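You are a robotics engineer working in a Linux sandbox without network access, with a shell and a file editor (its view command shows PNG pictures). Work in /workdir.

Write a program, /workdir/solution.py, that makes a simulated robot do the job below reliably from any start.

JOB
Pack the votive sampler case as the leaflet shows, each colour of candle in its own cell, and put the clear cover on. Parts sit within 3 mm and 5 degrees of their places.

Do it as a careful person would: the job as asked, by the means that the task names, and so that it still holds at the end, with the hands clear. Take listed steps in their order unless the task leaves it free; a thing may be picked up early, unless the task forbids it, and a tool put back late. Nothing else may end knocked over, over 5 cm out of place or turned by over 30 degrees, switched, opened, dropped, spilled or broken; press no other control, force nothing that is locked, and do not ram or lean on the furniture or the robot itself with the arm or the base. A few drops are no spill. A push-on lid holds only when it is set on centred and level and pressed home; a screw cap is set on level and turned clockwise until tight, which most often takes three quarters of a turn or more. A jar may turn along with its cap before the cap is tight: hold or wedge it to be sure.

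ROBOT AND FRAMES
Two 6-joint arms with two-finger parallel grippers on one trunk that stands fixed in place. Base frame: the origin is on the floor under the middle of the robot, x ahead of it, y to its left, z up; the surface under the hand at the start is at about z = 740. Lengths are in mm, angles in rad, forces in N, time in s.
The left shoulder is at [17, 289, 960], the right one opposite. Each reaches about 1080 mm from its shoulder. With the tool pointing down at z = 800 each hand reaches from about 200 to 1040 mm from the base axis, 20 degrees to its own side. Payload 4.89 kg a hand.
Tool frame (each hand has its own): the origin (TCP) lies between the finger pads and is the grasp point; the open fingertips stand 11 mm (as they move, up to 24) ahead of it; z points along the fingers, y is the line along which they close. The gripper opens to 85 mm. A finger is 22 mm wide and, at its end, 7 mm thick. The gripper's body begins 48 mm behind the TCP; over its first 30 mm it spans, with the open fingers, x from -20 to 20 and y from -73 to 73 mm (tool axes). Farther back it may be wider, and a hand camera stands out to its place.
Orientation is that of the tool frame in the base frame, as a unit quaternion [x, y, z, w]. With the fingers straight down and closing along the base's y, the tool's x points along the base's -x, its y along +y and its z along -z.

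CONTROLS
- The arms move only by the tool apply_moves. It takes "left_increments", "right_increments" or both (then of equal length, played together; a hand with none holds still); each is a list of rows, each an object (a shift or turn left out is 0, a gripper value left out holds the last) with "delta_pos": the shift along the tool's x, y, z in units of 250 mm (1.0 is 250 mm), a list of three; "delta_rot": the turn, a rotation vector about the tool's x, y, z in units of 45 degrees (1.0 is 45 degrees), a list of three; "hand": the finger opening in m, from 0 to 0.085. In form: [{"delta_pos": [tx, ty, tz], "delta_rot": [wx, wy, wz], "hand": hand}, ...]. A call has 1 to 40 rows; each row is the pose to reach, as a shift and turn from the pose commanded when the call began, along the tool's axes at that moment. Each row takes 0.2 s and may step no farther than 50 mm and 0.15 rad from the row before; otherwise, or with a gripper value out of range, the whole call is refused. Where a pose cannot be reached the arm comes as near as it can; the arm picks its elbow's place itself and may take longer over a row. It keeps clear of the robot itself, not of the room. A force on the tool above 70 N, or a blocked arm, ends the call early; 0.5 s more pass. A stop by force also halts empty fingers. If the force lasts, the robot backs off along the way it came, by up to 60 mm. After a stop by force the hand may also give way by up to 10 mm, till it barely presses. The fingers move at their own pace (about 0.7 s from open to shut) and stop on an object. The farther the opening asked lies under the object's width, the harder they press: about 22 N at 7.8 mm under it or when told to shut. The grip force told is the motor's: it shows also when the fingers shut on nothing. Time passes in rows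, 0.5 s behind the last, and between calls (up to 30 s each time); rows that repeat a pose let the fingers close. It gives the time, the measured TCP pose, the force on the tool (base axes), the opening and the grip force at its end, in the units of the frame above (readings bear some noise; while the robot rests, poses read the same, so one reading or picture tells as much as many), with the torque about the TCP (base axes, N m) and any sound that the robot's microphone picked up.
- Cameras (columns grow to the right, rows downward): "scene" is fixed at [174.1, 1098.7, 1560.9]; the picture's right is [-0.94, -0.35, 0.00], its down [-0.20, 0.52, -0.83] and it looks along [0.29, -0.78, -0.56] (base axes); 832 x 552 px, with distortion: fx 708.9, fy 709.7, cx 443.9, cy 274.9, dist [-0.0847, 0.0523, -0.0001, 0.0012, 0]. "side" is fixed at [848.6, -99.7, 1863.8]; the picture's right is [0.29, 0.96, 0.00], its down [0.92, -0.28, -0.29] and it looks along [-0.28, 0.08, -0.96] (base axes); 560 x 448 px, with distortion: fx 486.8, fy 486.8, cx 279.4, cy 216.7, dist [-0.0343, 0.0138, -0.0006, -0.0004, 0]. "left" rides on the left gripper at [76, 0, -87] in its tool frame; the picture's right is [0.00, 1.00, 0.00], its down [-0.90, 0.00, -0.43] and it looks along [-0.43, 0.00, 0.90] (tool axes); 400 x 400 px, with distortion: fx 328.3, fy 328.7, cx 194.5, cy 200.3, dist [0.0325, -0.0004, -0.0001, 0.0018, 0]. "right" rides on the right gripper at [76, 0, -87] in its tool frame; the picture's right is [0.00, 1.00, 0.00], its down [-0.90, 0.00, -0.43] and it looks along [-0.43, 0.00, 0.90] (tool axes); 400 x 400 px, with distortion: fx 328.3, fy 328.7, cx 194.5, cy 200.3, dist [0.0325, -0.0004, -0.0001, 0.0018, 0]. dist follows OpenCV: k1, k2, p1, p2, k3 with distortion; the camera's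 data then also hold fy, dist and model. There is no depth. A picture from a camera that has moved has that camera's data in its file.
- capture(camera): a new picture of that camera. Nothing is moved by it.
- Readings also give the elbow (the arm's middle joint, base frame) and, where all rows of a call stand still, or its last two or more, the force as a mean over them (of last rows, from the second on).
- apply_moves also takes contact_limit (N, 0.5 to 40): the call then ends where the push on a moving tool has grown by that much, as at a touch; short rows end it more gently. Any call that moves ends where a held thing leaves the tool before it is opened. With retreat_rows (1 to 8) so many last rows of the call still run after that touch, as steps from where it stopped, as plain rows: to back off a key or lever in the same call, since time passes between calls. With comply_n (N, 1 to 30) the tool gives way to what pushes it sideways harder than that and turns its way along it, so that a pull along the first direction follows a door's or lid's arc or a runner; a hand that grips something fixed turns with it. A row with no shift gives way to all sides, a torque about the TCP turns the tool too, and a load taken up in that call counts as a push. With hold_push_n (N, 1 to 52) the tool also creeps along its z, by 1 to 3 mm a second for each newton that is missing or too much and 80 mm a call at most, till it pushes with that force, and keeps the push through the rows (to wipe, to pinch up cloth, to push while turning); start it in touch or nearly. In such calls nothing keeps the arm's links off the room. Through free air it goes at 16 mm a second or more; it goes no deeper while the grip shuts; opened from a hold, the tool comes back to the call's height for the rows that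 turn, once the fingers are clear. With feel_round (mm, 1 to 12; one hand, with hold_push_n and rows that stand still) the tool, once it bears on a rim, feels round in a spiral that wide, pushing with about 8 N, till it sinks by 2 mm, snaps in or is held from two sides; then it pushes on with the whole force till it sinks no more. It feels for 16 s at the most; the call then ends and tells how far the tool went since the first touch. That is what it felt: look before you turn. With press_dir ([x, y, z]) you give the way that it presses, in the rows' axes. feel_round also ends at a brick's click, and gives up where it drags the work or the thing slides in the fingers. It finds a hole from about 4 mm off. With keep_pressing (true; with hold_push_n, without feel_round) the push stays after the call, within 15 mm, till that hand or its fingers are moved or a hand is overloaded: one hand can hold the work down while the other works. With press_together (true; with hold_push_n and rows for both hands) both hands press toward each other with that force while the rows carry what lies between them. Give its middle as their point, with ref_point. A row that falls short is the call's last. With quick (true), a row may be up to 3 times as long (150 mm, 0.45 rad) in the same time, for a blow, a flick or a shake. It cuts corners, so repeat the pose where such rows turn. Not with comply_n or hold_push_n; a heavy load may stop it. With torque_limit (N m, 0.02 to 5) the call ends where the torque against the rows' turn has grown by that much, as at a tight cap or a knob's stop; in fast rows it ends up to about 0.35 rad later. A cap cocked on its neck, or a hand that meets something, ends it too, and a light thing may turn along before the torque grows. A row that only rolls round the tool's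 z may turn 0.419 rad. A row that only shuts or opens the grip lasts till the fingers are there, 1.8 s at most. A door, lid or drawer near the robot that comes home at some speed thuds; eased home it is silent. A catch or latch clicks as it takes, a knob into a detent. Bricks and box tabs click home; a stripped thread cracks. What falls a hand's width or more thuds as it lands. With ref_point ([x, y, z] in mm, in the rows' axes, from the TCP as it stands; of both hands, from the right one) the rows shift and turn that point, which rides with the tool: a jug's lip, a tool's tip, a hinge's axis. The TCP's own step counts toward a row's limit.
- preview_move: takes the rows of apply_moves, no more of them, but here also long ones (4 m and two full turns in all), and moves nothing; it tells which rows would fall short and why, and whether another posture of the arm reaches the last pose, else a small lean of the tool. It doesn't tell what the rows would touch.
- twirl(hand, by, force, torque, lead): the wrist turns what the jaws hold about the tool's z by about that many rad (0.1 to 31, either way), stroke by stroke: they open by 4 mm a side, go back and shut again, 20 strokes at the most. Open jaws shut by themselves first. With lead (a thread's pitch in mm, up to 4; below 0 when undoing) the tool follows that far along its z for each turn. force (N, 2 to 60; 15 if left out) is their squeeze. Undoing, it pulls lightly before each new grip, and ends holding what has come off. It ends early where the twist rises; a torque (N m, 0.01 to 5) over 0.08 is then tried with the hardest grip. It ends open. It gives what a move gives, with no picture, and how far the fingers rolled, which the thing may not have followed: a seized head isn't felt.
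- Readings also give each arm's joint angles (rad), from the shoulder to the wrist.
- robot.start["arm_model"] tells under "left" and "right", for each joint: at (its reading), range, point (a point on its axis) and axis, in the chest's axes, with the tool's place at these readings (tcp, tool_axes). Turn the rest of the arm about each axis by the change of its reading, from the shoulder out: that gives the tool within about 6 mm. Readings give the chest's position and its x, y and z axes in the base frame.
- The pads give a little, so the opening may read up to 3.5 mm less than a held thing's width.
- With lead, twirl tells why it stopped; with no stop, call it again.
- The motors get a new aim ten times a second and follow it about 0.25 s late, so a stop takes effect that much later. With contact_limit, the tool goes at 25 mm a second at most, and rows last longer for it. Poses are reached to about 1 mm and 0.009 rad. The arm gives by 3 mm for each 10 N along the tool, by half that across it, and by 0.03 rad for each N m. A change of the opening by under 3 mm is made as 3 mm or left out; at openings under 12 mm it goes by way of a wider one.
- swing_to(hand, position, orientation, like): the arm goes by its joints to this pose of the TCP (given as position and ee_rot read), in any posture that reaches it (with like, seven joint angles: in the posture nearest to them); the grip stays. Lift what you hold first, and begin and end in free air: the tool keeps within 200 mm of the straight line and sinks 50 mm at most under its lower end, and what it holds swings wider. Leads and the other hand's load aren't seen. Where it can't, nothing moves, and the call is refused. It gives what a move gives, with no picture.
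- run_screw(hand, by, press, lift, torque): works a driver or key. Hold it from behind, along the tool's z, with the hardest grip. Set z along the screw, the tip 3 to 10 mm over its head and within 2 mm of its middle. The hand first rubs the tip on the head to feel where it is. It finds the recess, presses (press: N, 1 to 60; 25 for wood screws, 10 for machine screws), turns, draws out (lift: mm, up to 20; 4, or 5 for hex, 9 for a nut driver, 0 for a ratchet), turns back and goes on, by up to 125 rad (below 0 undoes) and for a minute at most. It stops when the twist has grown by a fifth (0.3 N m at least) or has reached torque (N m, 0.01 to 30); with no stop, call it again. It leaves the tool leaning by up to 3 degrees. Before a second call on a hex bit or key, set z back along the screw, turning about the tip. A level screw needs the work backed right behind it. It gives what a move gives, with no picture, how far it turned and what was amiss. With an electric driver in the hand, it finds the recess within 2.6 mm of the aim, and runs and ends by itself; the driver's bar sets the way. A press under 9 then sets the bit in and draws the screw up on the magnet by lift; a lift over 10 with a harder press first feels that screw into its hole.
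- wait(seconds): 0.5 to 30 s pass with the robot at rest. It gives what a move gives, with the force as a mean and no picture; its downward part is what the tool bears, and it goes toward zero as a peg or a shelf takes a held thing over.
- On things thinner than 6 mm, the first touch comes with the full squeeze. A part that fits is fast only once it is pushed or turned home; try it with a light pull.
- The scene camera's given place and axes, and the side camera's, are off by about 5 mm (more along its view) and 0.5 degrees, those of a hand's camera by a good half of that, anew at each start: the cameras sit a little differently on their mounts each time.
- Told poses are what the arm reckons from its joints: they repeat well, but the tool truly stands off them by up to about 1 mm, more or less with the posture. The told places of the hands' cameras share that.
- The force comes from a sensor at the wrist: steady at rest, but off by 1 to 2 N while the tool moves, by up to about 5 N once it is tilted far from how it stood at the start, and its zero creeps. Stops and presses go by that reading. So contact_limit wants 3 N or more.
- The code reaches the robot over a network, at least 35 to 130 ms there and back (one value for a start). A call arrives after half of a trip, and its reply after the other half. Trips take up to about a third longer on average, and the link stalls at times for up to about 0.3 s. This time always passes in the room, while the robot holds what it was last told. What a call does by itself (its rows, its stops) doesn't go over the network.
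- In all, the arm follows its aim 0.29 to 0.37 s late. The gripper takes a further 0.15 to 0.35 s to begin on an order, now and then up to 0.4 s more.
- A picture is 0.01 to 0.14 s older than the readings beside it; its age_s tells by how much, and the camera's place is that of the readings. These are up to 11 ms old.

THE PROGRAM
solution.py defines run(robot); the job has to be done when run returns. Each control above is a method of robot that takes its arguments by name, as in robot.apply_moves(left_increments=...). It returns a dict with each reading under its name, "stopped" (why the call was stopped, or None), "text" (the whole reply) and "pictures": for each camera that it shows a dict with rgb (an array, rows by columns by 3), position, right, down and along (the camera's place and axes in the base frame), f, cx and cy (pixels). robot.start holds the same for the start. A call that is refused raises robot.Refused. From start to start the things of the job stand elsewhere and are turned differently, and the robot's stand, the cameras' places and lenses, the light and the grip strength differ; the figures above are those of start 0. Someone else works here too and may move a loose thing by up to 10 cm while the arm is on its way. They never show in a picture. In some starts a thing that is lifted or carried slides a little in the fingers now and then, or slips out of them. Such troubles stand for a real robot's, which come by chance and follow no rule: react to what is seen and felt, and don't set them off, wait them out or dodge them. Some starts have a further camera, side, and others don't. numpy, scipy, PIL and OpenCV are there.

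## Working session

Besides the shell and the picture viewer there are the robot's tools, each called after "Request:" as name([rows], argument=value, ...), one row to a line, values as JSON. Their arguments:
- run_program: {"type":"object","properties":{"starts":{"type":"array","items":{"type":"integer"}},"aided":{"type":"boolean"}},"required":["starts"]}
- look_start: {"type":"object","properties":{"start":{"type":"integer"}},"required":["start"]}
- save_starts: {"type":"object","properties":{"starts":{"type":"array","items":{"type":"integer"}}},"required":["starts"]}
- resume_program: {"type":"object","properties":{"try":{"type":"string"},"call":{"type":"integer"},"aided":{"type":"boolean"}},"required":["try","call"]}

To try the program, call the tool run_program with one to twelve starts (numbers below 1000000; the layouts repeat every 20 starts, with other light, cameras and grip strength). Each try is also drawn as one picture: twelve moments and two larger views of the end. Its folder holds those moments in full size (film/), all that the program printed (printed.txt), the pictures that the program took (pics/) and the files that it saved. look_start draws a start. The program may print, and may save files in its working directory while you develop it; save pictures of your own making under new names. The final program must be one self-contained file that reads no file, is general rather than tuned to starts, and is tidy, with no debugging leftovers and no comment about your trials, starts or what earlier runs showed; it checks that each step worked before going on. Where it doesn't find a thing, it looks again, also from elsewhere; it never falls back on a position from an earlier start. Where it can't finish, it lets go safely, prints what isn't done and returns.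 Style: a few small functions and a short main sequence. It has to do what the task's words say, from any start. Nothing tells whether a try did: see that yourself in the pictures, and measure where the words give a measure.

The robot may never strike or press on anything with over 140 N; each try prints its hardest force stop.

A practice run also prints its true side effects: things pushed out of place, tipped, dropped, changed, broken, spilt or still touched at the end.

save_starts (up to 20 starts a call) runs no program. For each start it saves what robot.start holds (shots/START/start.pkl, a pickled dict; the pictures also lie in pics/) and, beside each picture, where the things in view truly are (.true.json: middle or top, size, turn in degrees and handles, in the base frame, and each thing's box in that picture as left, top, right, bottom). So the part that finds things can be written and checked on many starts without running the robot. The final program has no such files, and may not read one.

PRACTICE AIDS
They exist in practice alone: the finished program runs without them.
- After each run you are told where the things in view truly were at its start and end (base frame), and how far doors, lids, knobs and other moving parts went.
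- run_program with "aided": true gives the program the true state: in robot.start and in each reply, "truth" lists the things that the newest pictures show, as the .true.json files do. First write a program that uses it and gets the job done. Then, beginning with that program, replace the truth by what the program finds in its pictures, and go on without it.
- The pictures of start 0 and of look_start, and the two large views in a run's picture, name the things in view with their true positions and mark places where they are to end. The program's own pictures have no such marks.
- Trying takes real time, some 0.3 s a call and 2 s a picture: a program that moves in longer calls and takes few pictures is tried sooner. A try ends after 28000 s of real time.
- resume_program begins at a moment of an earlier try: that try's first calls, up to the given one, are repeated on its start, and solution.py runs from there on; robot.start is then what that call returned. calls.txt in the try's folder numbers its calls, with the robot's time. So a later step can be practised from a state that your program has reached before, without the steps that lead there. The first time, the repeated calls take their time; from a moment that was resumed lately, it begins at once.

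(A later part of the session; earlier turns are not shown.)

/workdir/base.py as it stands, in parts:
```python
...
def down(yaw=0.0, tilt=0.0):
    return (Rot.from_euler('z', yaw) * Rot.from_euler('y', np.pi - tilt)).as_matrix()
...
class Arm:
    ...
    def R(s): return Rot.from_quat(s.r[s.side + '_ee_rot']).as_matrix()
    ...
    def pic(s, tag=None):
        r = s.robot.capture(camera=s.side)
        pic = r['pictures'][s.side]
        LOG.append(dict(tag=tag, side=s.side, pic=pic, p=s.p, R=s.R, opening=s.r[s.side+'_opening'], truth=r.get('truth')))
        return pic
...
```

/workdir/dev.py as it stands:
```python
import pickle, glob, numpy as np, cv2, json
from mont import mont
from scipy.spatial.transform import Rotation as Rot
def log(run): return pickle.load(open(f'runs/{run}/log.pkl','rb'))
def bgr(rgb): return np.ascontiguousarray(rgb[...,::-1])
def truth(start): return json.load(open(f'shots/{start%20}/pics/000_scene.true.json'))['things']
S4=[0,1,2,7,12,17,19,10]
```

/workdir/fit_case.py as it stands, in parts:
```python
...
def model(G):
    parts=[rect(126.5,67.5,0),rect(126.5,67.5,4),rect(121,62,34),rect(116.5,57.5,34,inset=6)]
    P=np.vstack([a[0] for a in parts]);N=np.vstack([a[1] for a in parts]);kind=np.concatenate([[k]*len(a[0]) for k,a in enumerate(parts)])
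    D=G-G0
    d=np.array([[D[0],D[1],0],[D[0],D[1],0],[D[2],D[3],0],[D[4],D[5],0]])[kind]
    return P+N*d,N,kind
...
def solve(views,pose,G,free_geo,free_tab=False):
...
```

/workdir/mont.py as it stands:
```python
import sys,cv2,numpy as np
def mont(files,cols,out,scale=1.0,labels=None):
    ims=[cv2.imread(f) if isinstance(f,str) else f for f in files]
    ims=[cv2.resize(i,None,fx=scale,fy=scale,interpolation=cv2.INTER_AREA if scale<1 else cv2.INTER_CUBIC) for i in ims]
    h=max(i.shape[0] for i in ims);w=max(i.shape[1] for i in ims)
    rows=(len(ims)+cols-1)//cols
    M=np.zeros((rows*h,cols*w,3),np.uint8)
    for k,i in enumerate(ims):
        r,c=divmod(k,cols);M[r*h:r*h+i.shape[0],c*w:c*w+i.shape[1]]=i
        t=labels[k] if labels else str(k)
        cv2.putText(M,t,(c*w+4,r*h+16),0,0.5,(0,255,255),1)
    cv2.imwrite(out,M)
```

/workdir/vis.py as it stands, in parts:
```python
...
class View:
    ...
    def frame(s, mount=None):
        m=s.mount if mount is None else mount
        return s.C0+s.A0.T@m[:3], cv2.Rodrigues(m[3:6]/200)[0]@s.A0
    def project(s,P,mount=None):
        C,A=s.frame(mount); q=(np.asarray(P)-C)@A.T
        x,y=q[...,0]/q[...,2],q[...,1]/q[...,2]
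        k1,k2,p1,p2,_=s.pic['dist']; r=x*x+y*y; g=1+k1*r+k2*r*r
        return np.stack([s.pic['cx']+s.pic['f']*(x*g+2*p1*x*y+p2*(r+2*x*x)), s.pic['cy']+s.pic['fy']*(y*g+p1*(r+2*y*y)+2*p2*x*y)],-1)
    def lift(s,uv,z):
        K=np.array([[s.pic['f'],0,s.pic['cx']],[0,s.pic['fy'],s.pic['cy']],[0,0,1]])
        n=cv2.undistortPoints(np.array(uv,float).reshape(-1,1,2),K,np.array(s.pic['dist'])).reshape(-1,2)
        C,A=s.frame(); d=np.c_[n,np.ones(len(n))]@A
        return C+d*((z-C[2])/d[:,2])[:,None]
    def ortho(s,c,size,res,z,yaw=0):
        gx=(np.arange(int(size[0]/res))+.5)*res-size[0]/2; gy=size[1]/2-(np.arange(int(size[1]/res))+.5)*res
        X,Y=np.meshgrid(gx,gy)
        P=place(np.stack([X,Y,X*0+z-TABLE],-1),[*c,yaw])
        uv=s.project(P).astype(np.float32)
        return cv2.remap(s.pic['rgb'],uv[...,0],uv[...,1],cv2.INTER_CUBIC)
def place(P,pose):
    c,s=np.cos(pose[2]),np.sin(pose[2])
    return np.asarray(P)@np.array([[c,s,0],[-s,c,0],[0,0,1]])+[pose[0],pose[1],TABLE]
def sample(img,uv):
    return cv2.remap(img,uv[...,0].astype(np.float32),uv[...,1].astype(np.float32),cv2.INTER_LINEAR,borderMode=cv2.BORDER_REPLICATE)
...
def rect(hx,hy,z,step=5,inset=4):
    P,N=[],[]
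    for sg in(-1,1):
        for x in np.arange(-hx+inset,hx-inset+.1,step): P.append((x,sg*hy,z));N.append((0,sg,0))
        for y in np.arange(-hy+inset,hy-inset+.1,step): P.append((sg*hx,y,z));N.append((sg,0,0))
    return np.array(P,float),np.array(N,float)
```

View /workdir/v/a.png

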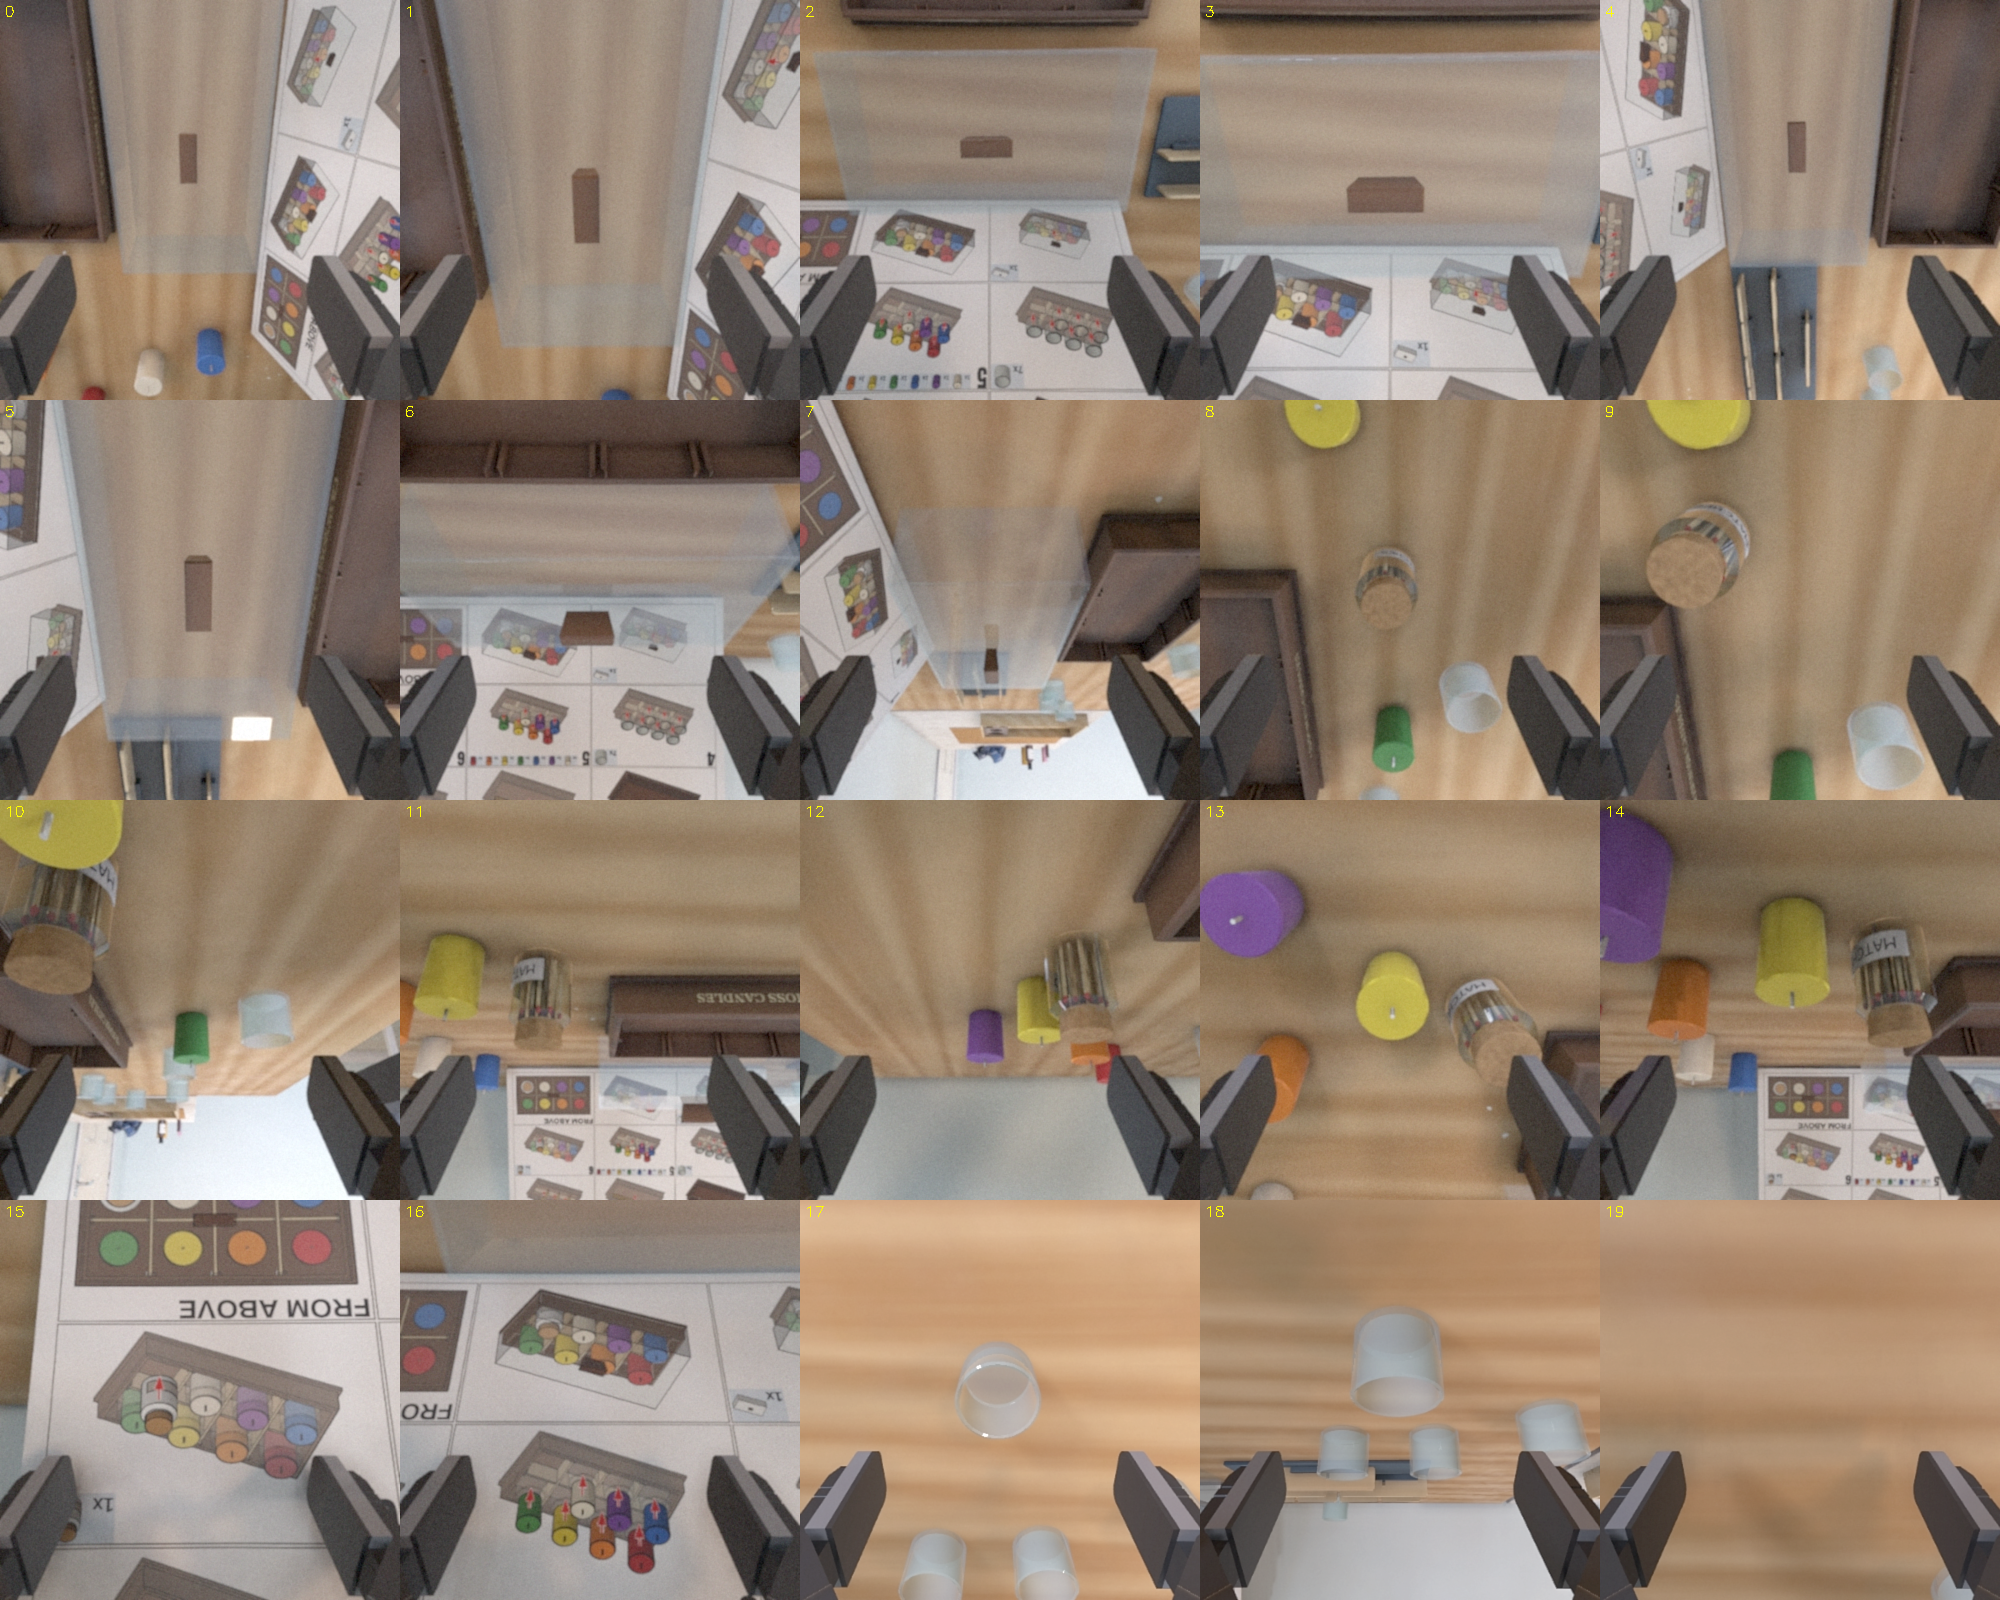

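```bash
cd /workdir; python3 -c "
from dev import *
l=log('005_start0')
g=lambda i:(255*(i/255.)**0.7).astype(np.uint8)
a=g(bgr(l[15]['pic']['rgb']))[150:260,110:220][::-1,::-1]
b=g(bgr(l[16]['pic']['rgb']))[80:190,90:200][::-1,::-1]
c=g(bgr(l[14]['pic']['rgb']))[105:255,220:370][::-1,::-1]
mont([cv2.resize(x,(440,440),interpolation=cv2.INTER_CUBIC) for x in (a,b,c)],3,'v/a.png',1.0)
"
```

```text
(no output)
```

View /workdir/v/a.png

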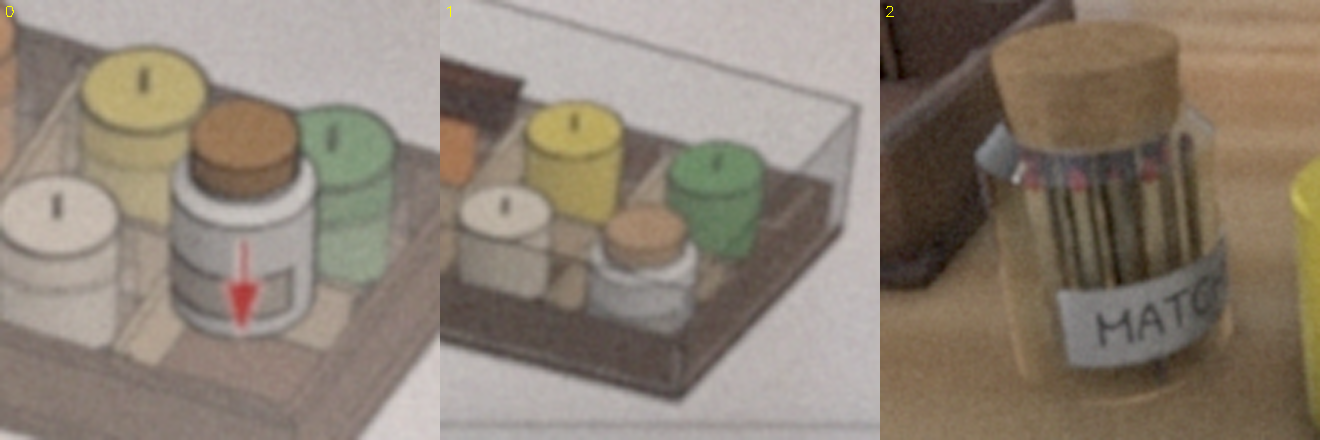

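```bash
cd /workdir; cat base.py > solution.py; cat >> solution.py <<'E'
def run(robot):
    np.set_printoptions(precision=1, suppress=True)
    A = Arm(robot, 'left')
    p0, R0 = A.p, A.R
    cmd = [p0.copy(), down(0)]
    def mv(p, yaw, hold=0, step=40, tag='', **kw):
        p = np.array(p, float); R = down(yaw)
        d = cmd[1].T@(p-cmd[0]); w = Rot.from_matrix(cmd[1].T@R).as_rotvec()
        n = int(max(1, np.ceil(np.linalg.norm(d)/step), np.ceil(np.linalg.norm(w)/.14)))
        rows = [dict(delta_pos=list(d*k/n/250), delta_rot=list(w*k/n/(np.pi/4))) for k in list(range(1,n+1))+[n]*hold]
        A.r = robot.apply_moves(left_increments=rows, **kw); cmd[:] = p, R
        print(tag, A.p-p, Rot.from_matrix(A.R@R.T).as_rotvec()*1000, A.r['time_s'])
    for p, y in (((600, 250, 900), 0), ((600, 0, 900), 1.), ((700, 100, 900), -1.)):
        p = np.array(p, float)
        mv(p, y, tag='go')
        mv(p, y, tag=' still')
        mv(p, y, 4, tag=' still')
        mv(p+[0,0,-40], y, 1, tag=' down')
        mv(p+[0,0,-40], y, 3, tag=' still')
        mv(p+[.5,0,-40], y, 1, tag=' +.5')
        mv(p+[1,0,-40], y+.004, 1, tag=' +1')
        mv(p+[1,0,-50], y+.004, 1, tag=' down10')
        mv(p+[1,0,-60], y+.004, 1, tag=' down10 slow', step=2)
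        mv(p+[1,0,-70], y+.004, 1, tag=' down10 contact', contact_limit=5)
        mv(p+[1,0,0], y+.004, 3, tag=' up')
E
```

```text
(no output)
```

Request:
run_program(starts=[1], aided=true)

```text
start 1: the program ran to its end; ended at 51 s after 33 calls; force stops 0; side effects: none; picture: runs/006_start1/film.png
truly, at the start (base frame, mm): sampler case middle [468.0, 1.0, 757.0], turned -8.0 degrees; long divider middle [809.0, 320.0, 760.0], turned -90.0 degrees; short divider middle [769.0, 386.0, 760.0], turned -90.0 degrees; short divider middle [769.0, 254.0, 760.0], turned -90.0 degrees; short divider middle [729.0, 320.0, 760.0], turned -90.0 degrees; votive glass middle [639.0, 423.0, 760.0], turned -155.0 degrees; votive candle middle [643.0, -228.0, 767.0], turned -120.0 degrees; votive glass middle [655.0, 160.0, 760.0], turned 61.0 degrees; votive candle middle [509.0, -142.0, 767.0], turned -143.0 degrees; votive glass middle [628.0, 253.0, 760.0], turned 180.0 degrees; votive candle middle [572.0, -190.0, 767.0], turned 86.0 degrees; votive glass middle [395.0, 350.0, 760.0], turned 149.0 degrees; votive candle middle [692.0, -373.0, 767.0], turned 164.0 degrees; votive glass middle [881.0, 226.0, 760.0], turned 45.0 degrees; votive candle middle [355.0, -163.0, 767.0], turned 161.0 degrees; votive glass middle [550.0, 258.0, 760.0], turned 130.0 degrees
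truly, at the end (base frame, mm): sampler case middle [468.0, 1.0, 757.0], turned -8.0 degrees; long divider middle [809.0, 320.0, 760.0], turned -90.0 degrees; short divider middle [769.0, 386.0, 760.0], turned -90.0 degrees; short divider middle [769.0, 254.0, 760.0], turned -90.0 degrees; short divider middle [729.0, 320.0, 760.0], turned -90.0 degrees; votive glass middle [639.0, 423.0, 760.0], turned -155.0 degrees; votive candle middle [643.0, -228.0, 767.0], turned -120.0 degrees; votive glass middle [655.0, 160.0, 760.0], turned 61.0 degrees; votive candle middle [509.0, -142.0, 767.0], turned -143.0 degrees; votive glass middle [628.0, 253.0, 760.0], turned 180.0 degrees; votive candle middle [572.0, -190.0, 767.0], turned 86.0 degrees; votive glass middle [395.0, 350.0, 760.0], turned 149.0 degrees; votive candle middle [692.0, -373.0, 767.0], turned 164.0 degrees; votive glass middle [881.0, 226.0, 760.0], turned 45.0 degrees; votive candle middle [355.0, -163.0, 767.0], turned 161.0 degrees; votive glass middle [550.0, 258.0, 760.0], turned 130.0 degrees
go [ 0.  -0.1  0.1] [-2.  0. -0.] 1.8
 still [0.1 0.  0.1] [-0.  0.  2.] 2.8
 still [0.1 0.  0.1] [-0.  0.  2.] 4.6
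 down [ 0.  -0.1 -0.4] [-0.  0.  2.] 5.8
 still [ 0.1 -0.1 -0.1] [0. 0. 0.] 7.3
 +.5 [-0.4 -0.1 -0.2] [-0.  0.  2.] 8.5
 +1 [ 0.1 -0.4 -0.2] [-0.  0. -2.] 9.7
 down10 [ 0.1 -0.4 -0.1] [-0.  0. -2.] 10.9
 down10 slow [ 0.3 -0.7  0. ] [-0.  0. -2.] 12.9
 down10 contact [ 0.5 -0.4 -0.1] [-0.  0. -2.] 14.3
 up [ 0.1 -0.7 -0.1] [-0.  0. -2.] 16.1
go [ 0.2 -0.6  0.2] [ 4.5  0.2 -1.1] 18.4
 still [ 0.2 -0.1  0. ] [ 1.8  1.  -1.1] 19.4
 still [ 0.2 -0.1  0. ] [ 1.8  1.  -1.1] 21.2
 down [ 0.1 -0.2 -0.5] [ 3.5  1.9 -1.1] 22.4
 still [ 0.2 -0.2 -0.3] [ 1.8  1.  -1.1] 24.0
 +.5 [-0.3 -0.2 -0.3] [ 1.8  1.  -1.1] 25.2
 +1 [ 0.2 -0.3 -0.2] [3.5 1.9 3.8] 26.4
 down10 [ 0.1 -0.4  0.2] [1.8 1.  3.8] 27.5
 down10 slow [ 0.2 -0.3 -0.1] [3.5 1.9 3.8] 29.5
 down10 contact [ 0.5 -0.4  0.2] [1.8 1.  3.8] 30.9
 up [ 0.  -0.2  0. ] [3.5 1.9 3.8] 32.7
go [0.4 0.2 0.1] [1.  1.8 1.1] 36.5
 still [0.3 0.  0.2] [ 1.8 -1.   2.9] 37.5
 still [0.3 0.  0.1] [ 1.8 -1.   2.9] 39.2
 down [ 0.6 -0.5 -0.3] [ 1.8 -1.   2.9] 40.4
 still [ 0.6 -0.4 -0.2] [ 1.8 -1.   2.9] 42.0
 +.5 [ 0.1 -0.4 -0.2] [ 1.8 -1.   2.9] 43.2
 +1 [-0.4 -0.4 -0.2] [ 1.8 -1.  -1.1] 44.4
 down10 [-0.6 -0.5 -0.2] [ 1.8 -1.  -1.1] 45.6
 down10 slow [-0.3 -0.3  0. ] [ 1.8 -1.  -1.1] 47.8
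 down10 contact [-0.3 -0.2 -0.3] [ 1.8 -1.  -1.1] 49.1
 up [ 0.2 -0.4  0. ] [ 1.8 -1.  -1.1] 50.9
```

```bash
cd /workdir; head -9 runs/006_start1/printed.txt
```

```text
go [ 0.  -0.1  0.1] [-2.  0. -0.] 1.8
 still [0.1 0.  0.1] [-0.  0.  2.] 2.8
 still [0.1 0.  0.1] [-0.  0.  2.] 4.6
 down [ 0.  -0.1 -0.4] [-0.  0.  2.] 5.8
 still [ 0.1 -0.1 -0.1] [0. 0. 0.] 7.3
 +.5 [-0.4 -0.1 -0.2] [-0.  0.  2.] 8.5
 +1 [ 0.1 -0.4 -0.2] [-0.  0. -2.] 9.7
 down10 [ 0.1 -0.4 -0.1] [-0.  0. -2.] 10.9
 down10 slow [ 0.3 -0.7  0. ] [-0.  0. -2.] 12.9
```

```bash
cd /workdir; cat > geo.py <<'E'
from dev import *
from vis import *
np.set_printoptions(precision=2,suppress=True,linewidth=200)
M={'left':np.array([-3.1,2.3,-2.5,-.3,-.4,1.]),'right':np.array([1.3,-.4,-.2,0,-.5,0])}
def uedges(img,uv,n,reach):
    t=np.arange(-reach-2,reach+2.1,.5); tan=n[:,::-1]*[1,-1]
    prof=sum(sample(img,uv[:,None]+t[:,None]*n[:,None]+k*tan[:,None]) for k in(-1,0,1))/3
    g=np.linalg.norm(ndi.gaussian_filter1d(prof,1.6,axis=1,order=1)*2,axis=2)
    i=g[:,4:-4].argmax(1)+4; r=np.arange(len(uv)); a,b,c=g[r,i-1],g[r,i],g[r,i+1]
    return uv+(t[i]+.25*np.clip((a-c)/np.minimum(a-2*b+c,-1e-6),-2,2))[:,None]*n,b
def gfit(views,model,x,reaches=(8,5,3,2),show=None):
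    x=np.array(x,float);x0=x.copy()
    for reach in reaches:
        ms=[]
        for v in views:
            P,T,ok=model(x,v); uv=v.project(P); t=v.project(P+T)-uv; n=t[:,::-1]*[1,-1]; n/=np.linalg.norm(n,axis=1)[:,None]
            ok=ok&(uv>4).all(1)&(uv<395).all(1)&~((uv[:,1]>248)&((uv[:,0]<85)|(uv[:,0]>300)))
            q,s=uedges(v.rgb,uv[ok],n[ok],reach); ms.append((ok,q,n[ok]))
        res=lambda x:np.r_[np.concatenate([((v.project(model(x,v)[0][i])-q)*n).sum(1) for v,(i,q,n) in zip(views,ms)]),(x-x0)*.02]
        for it in range(5):
            r=res(x); J=np.stack([(res(x+1e-4*e)-r)/1e-4 for e in np.eye(len(x))],1); w=1/(1+(r/(reach*.25))**2)
            x=x-np.linalg.solve(J.T@(J*w[:,None]),J.T@(w*r))
    if show is not None:
        for v in views:
            P,T,ok=model(x,v); uv=v.project(P[ok]); c=np.clip(uv.mean(0),70,330).astype(int); h=70 if np.ptp(uv,axis=0).max()<130 else 200
            if h==200:c=np.array([200,200])
            im=cv2.resize(bgr(v.pic['rgb'])[c[1]-h:c[1]+h,c[0]-h:c[0]+h],(320,320),interpolation=cv2.INTER_CUBIC)
            for p in uv[::2]: cv2.circle(im,tuple(((p-c+h+.5)*160/h).astype(int)),0,(0,255,0))
            show.append(im)
    return x,np.median(np.abs(r))*1.48
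a=np.linspace(0,2*np.pi,60,endpoint=False); U=np.c_[np.cos(a),np.sin(a),0*a]; TT=np.c_[-np.sin(a),np.cos(a),0*a]
def cyl(x,v):
    C=v.frame()[0]; near=(C[:2]-x[:2])@U[:,:2].T>x[3]
    return np.vstack([U*x[3]+x[:3],U*x[4]+[x[0],x[1],740]]),np.vstack([TT,TT]),np.r_[~near,near]
def disc(x,v): return U*x[3]+x[:3],TT,np.ones(60,bool)
def box(x,v,hx,hy):
    P,N=rect(hx,hy,0,step=hy/5,inset=1); P=P*[x[4]/hx,x[5]/hy,0]
    T=np.c_[-N[:,1],N[:,0],N[:,2]]; pose=[x[0],x[1],x[3]]
    W=place(P,pose)+[0,0,x[2]-740]; Nw=place(P+N,pose)-place(P,pose)
    return W,place(P+T,pose)-place(P,pose),((v.frame()[0]-W)*Nw).sum(1)<0
if __name__=='__main__':
    l=log('005_start0'); V=[View(e['pic'],M[e['side']]) for e in l]; show=[]
    print('candle',gfit([V[13],V[14],V[11]],cyl,[503,-258,786,18.5,18.5],show=show))
    print('glass',gfit([V[17],V[18]],cyl,[492,345,780,23,23],show=show))
    p=V[9].lift([[86,168]],802)[0];print(p)
    print('cork',gfit([V[9],V[11],V[14],V[10]],disc,[*p,16],show=show,reaches=(12,8,5,3,2)))
    p=V[3].lift([[186,200]],825)[0];print(p)
    print('knob',gfit(V[:7],lambda x,v:box(x,v,18,6),[*p,1.57,18,6],show=show))
    print('cover',gfit([V[0],V[2],V[3],V[4]],lambda x,v:box(x,v,126,67),[p[0],p[1],808,1.57,126,67],show=show,reaches=(6,4,3,2)))
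    mont(show,7,'v/a.png',.9)
E
python3 geo.py
```

```text
candle (array([ 503.13, -257.88,  785.7 ,   18.53,   16.21]), np.float64(0.4741344078665122))
glass (array([491.77, 344.16, 780.91,  22.83,  21.85]), np.float64(0.41299814857513956))
[ 510.53 -193.17  802.  ]
cork (array([ 508.95, -194.07,  807.64,   17.38]), np.float64(1.7507250993912997))
[765.11 -34.33 825.  ]
knob (array([761.88, -34.45, 833.35,   1.58,  19.78,   6.86]), np.float64(0.3662903423539754))
cover (array([762.32, -34.33, 809.03,   1.58, 126.99,  68.42]), np.float64(0.6479170263040931))
```

View /workdir/v/a.png

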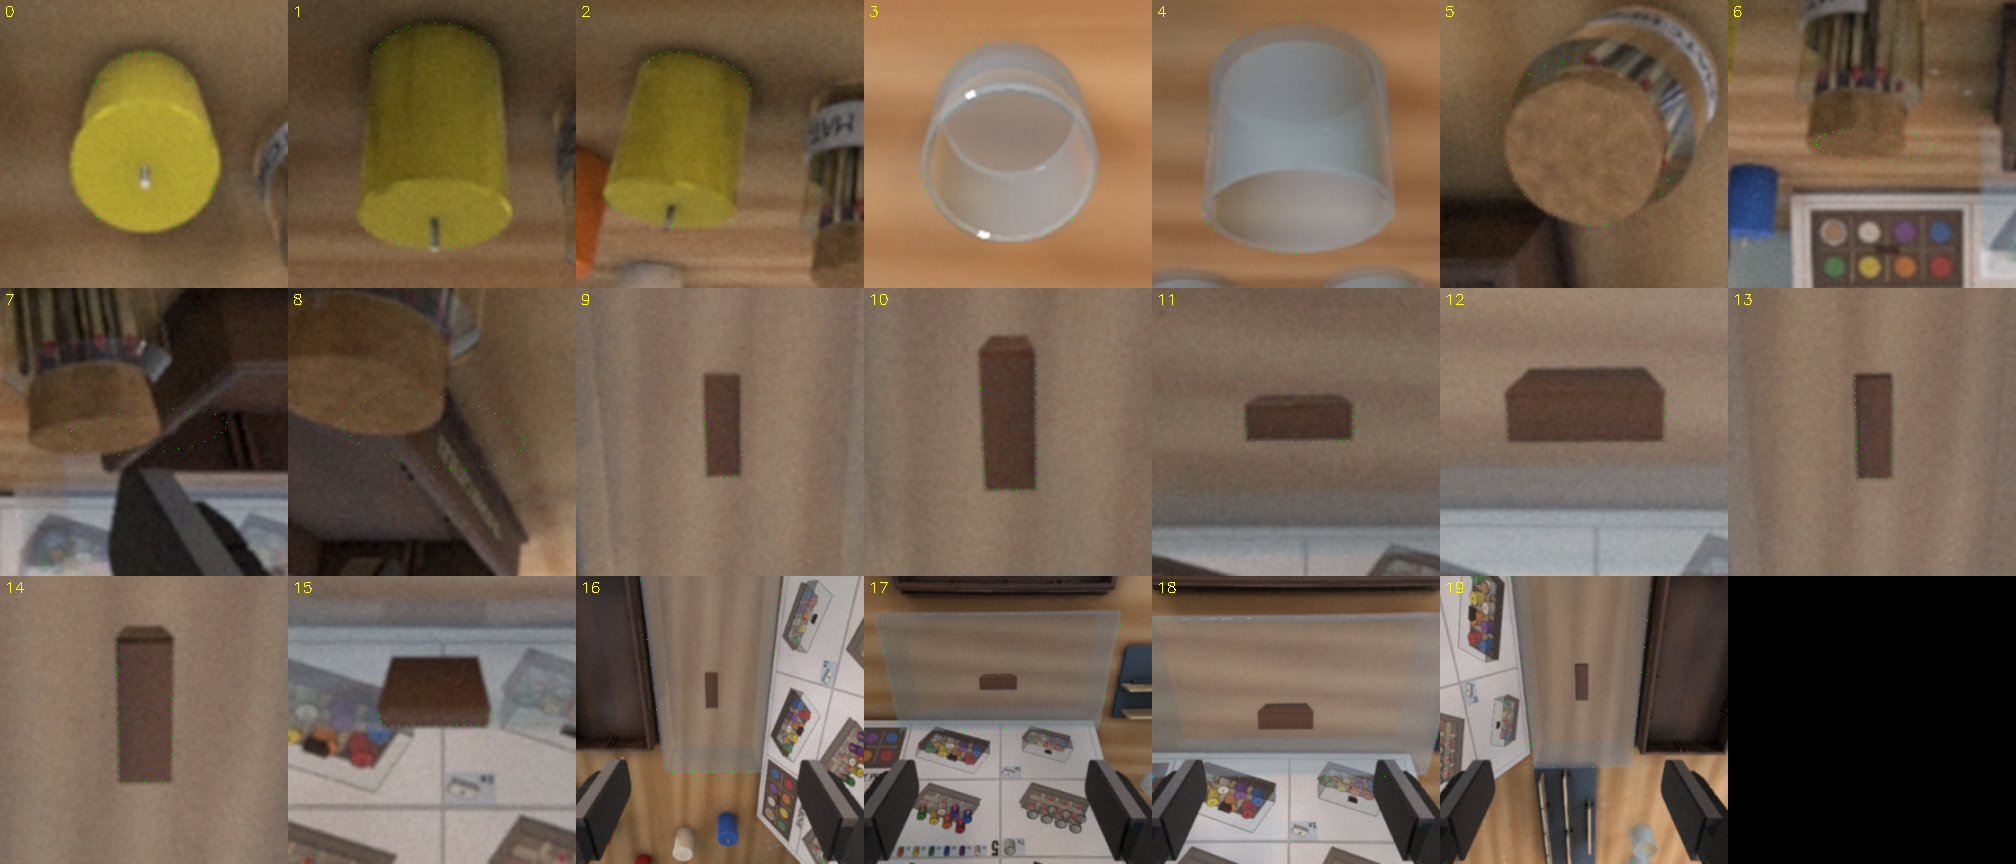

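```bash
cd /workdir; python3 -c "
from geo import *
l=log('005_start0'); V=[View(e['pic'],M[e['side']]) for e in l]; show=[]
obs=[(9,(86,168)),(11,(139,243)),(14,(300,238)),(10,(49,178))]
r=least_squares(lambda p:np.concatenate([V[k].project(p)-uv for k,uv in obs]),[510,-193,800]);print(r.x,r.fun)
x,e=gfit([V[9],V[11],V[14],V[10],V[12]],disc,[*r.x,16],show=show,reaches=(5,3,2));print(x,e)
ims=[]
for k in (14,11):
    v=V[k];C=v.frame()[0];d=x[:2]-C[:2];d/=np.linalg.norm(d);s=np.array([-d[1],d[0]])
    X,Z=np.meshgrid(np.arange(-40,40,.2),np.arange(75,-10,-.2))
    uv=v.project(np.stack([x[0]+X*s[0],x[1]+X*s[1],740+Z],-1))
    im=bgr(sample(v.pic['rgb'],uv)); im=(255*(im/255.)**0.6).astype(np.uint8)
    for z in range(0,71,10):
        for xx in range(-30,31,10): cv2.circle(im,(200+xx*5,375-z*5),1,(0,255,0))
    ims.append(im)
l=log('004_start0'); R=[View(e['pic'],M['left']) for e in l if e['tag']=='rack']
for v,z in ((R[0],744),(R[0],774),(R[1],774)):
    im=bgr(v.ortho((788,263),(300,170),.4,z,np.radians(-89)))
    for xx in range(-140,141,20):
        for y in range(-80,81,20): cv2.circle(im,(int((xx+150)/.4),int((85-y)/.4)),1,(0,255,0))
    ims.append(im)
mont([np.hstack(ims[:2])]+ims[2:],2,'v/a.png')
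"
```

```text
[ 517.32 -198.78  803.44] [-19.18 -11.47   2.94  -1.05   6.78  -3.2   16.22   2.13]
[ 517.79 -200.96  805.25   15.68] 1.460800178596156
```

View /workdir/v/a.png

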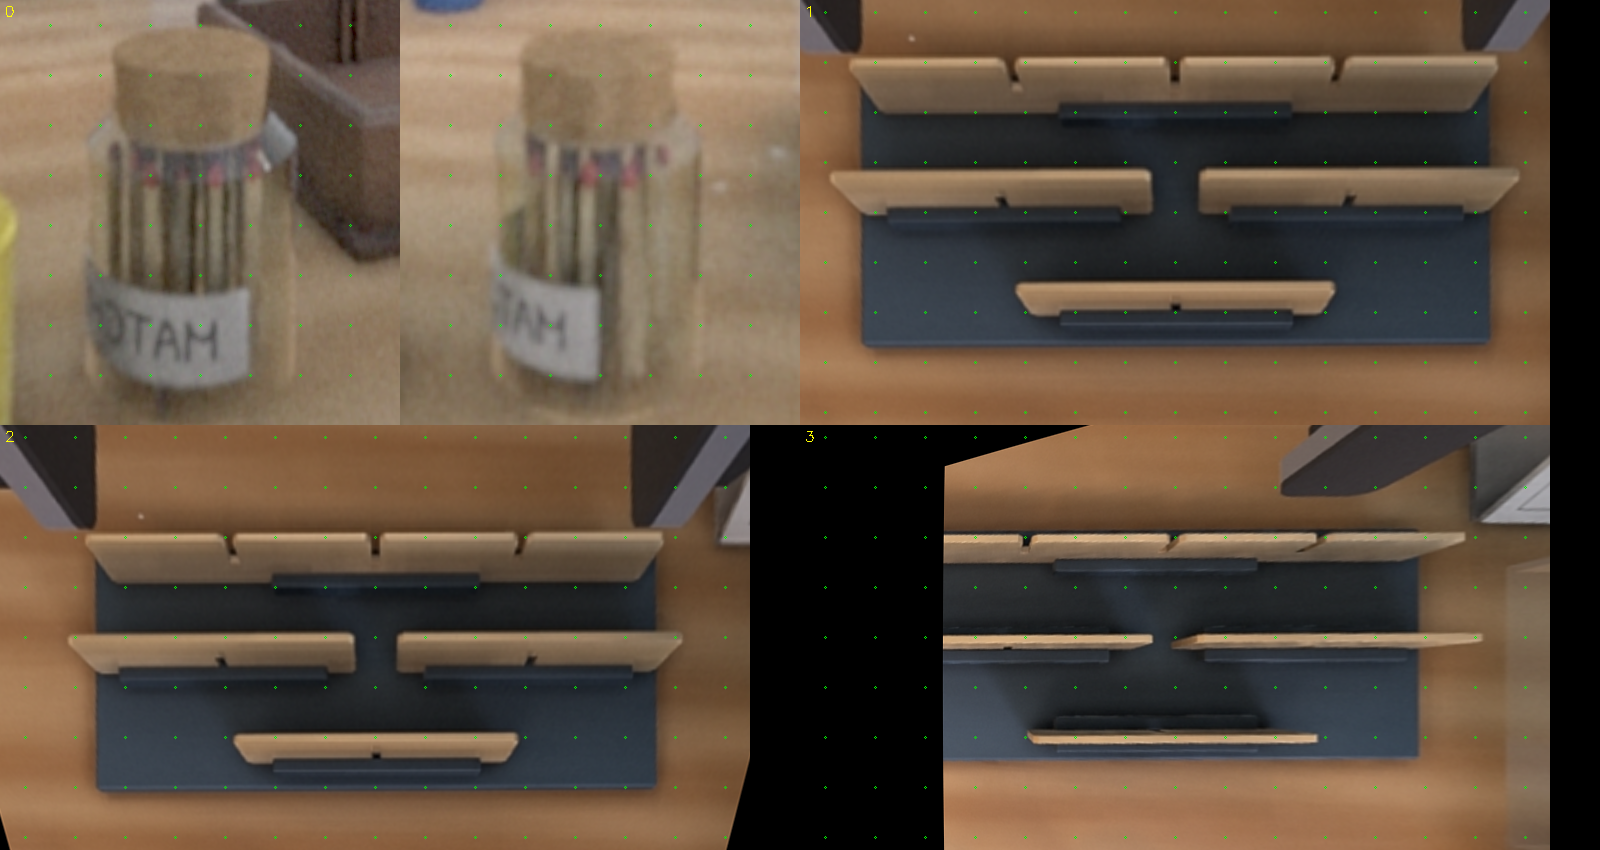

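```bash
cd /workdir; cat > col.py <<'E'
from dev import *
from vis import *
np.set_printoptions(precision=2,suppress=True,linewidth=200)
def feat(rgb):
    L=np.log(cv2.GaussianBlur(rgb.astype(np.float32),(0,0),1)+6)
    return np.stack([L[...,0]-L[...,1],L[...,2]-L[...,1],L.mean(2)],-1)
import matplotlib
E
python3 -c "import matplotlib" 2>&1; sed -i '$d' col.py; python3 -c "
from col import *
D={}
names=['red','orange','yellow','green','blue']
for s in S4:
    T=truth(s); l=[e for e in log(f'004_start{s}') if e['tag']=='survey']
    cs=[t for t in T if t['name']=='votive candle']; gs=[t for t in T if t['name']=='votive glass']
    for e in l:
        v=View(e['pic']); F=feat(v.rgb); m=(F[...,0]-F[...,1]>.4)&(F[...,0]>0)&(F[...,1]<0); ref=np.median(F[m],0)
        D.setdefault('table',[]).append(ref)
        D.setdefault('tablespread',[]).append(np.percentile(F[m],95,0)-np.percentile(F[m],5,0))
        for n,t,z in [(n,t,784) for n,t in zip(names,cs)]+[('glass',t,765) for t in gs]+[('case',T[0],746)]:
            u=v.project([*t['centre'][:2],z]).astype(int)
            if 10<u[0]<390 and 10<u[1]<(390 if 90<u[0]<300 else 240):
                D.setdefault(n,[]).append(np.median(F[u[1]-5:u[1]+6,u[0]-5:u[0]+6].reshape(-1,3),0)-ref)
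for k,v in D.items(): print(k,len(v),*np.percentile(v,[2,50,98],0))
"
```

```text
Traceback (most recent call last):
  File "<string>", line 1, in <module>
    import matplotlib
ModuleNotFoundError: No module named 'matplotlib'
table 56 [ 0.24 -0.42  4.38] [ 0.29 -0.36  4.62] [ 0.36 -0.33  4.82]
tablespread 56 [0.1  0.13 0.38] [0.13 0.17 0.57] [0.2  0.32 1.3 ]
red 13 [ 0.76  0.37 -0.48] [ 0.91  0.39 -0.38] [ 0.94  0.42 -0.28]
orange 18 [ 0.32 -0.52 -0.28] [ 0.35 -0.43 -0.11] [ 0.39 -0.33  0.01]
yellow 15 [-0.15 -0.8   0.09] [-0.12 -0.76  0.16] [-0.1  -0.71  0.24]
blue 14 [-0.74  0.87 -0.34] [-0.72  0.9  -0.12] [-0.67  0.91 -0.  ]
glass 85 [-0.32  0.21 -0.05] [-0.19  0.25  0.05] [-0.15  0.36  0.35]
case 14 [-0.05  0.18 -0.99] [-0.01  0.23 -0.67] [ 0.04  0.26 -0.47]
green 14 [-0.85 -0.28 -0.39] [-0.81 -0.24 -0.25] [-0.78 -0.2  -0.13]
```

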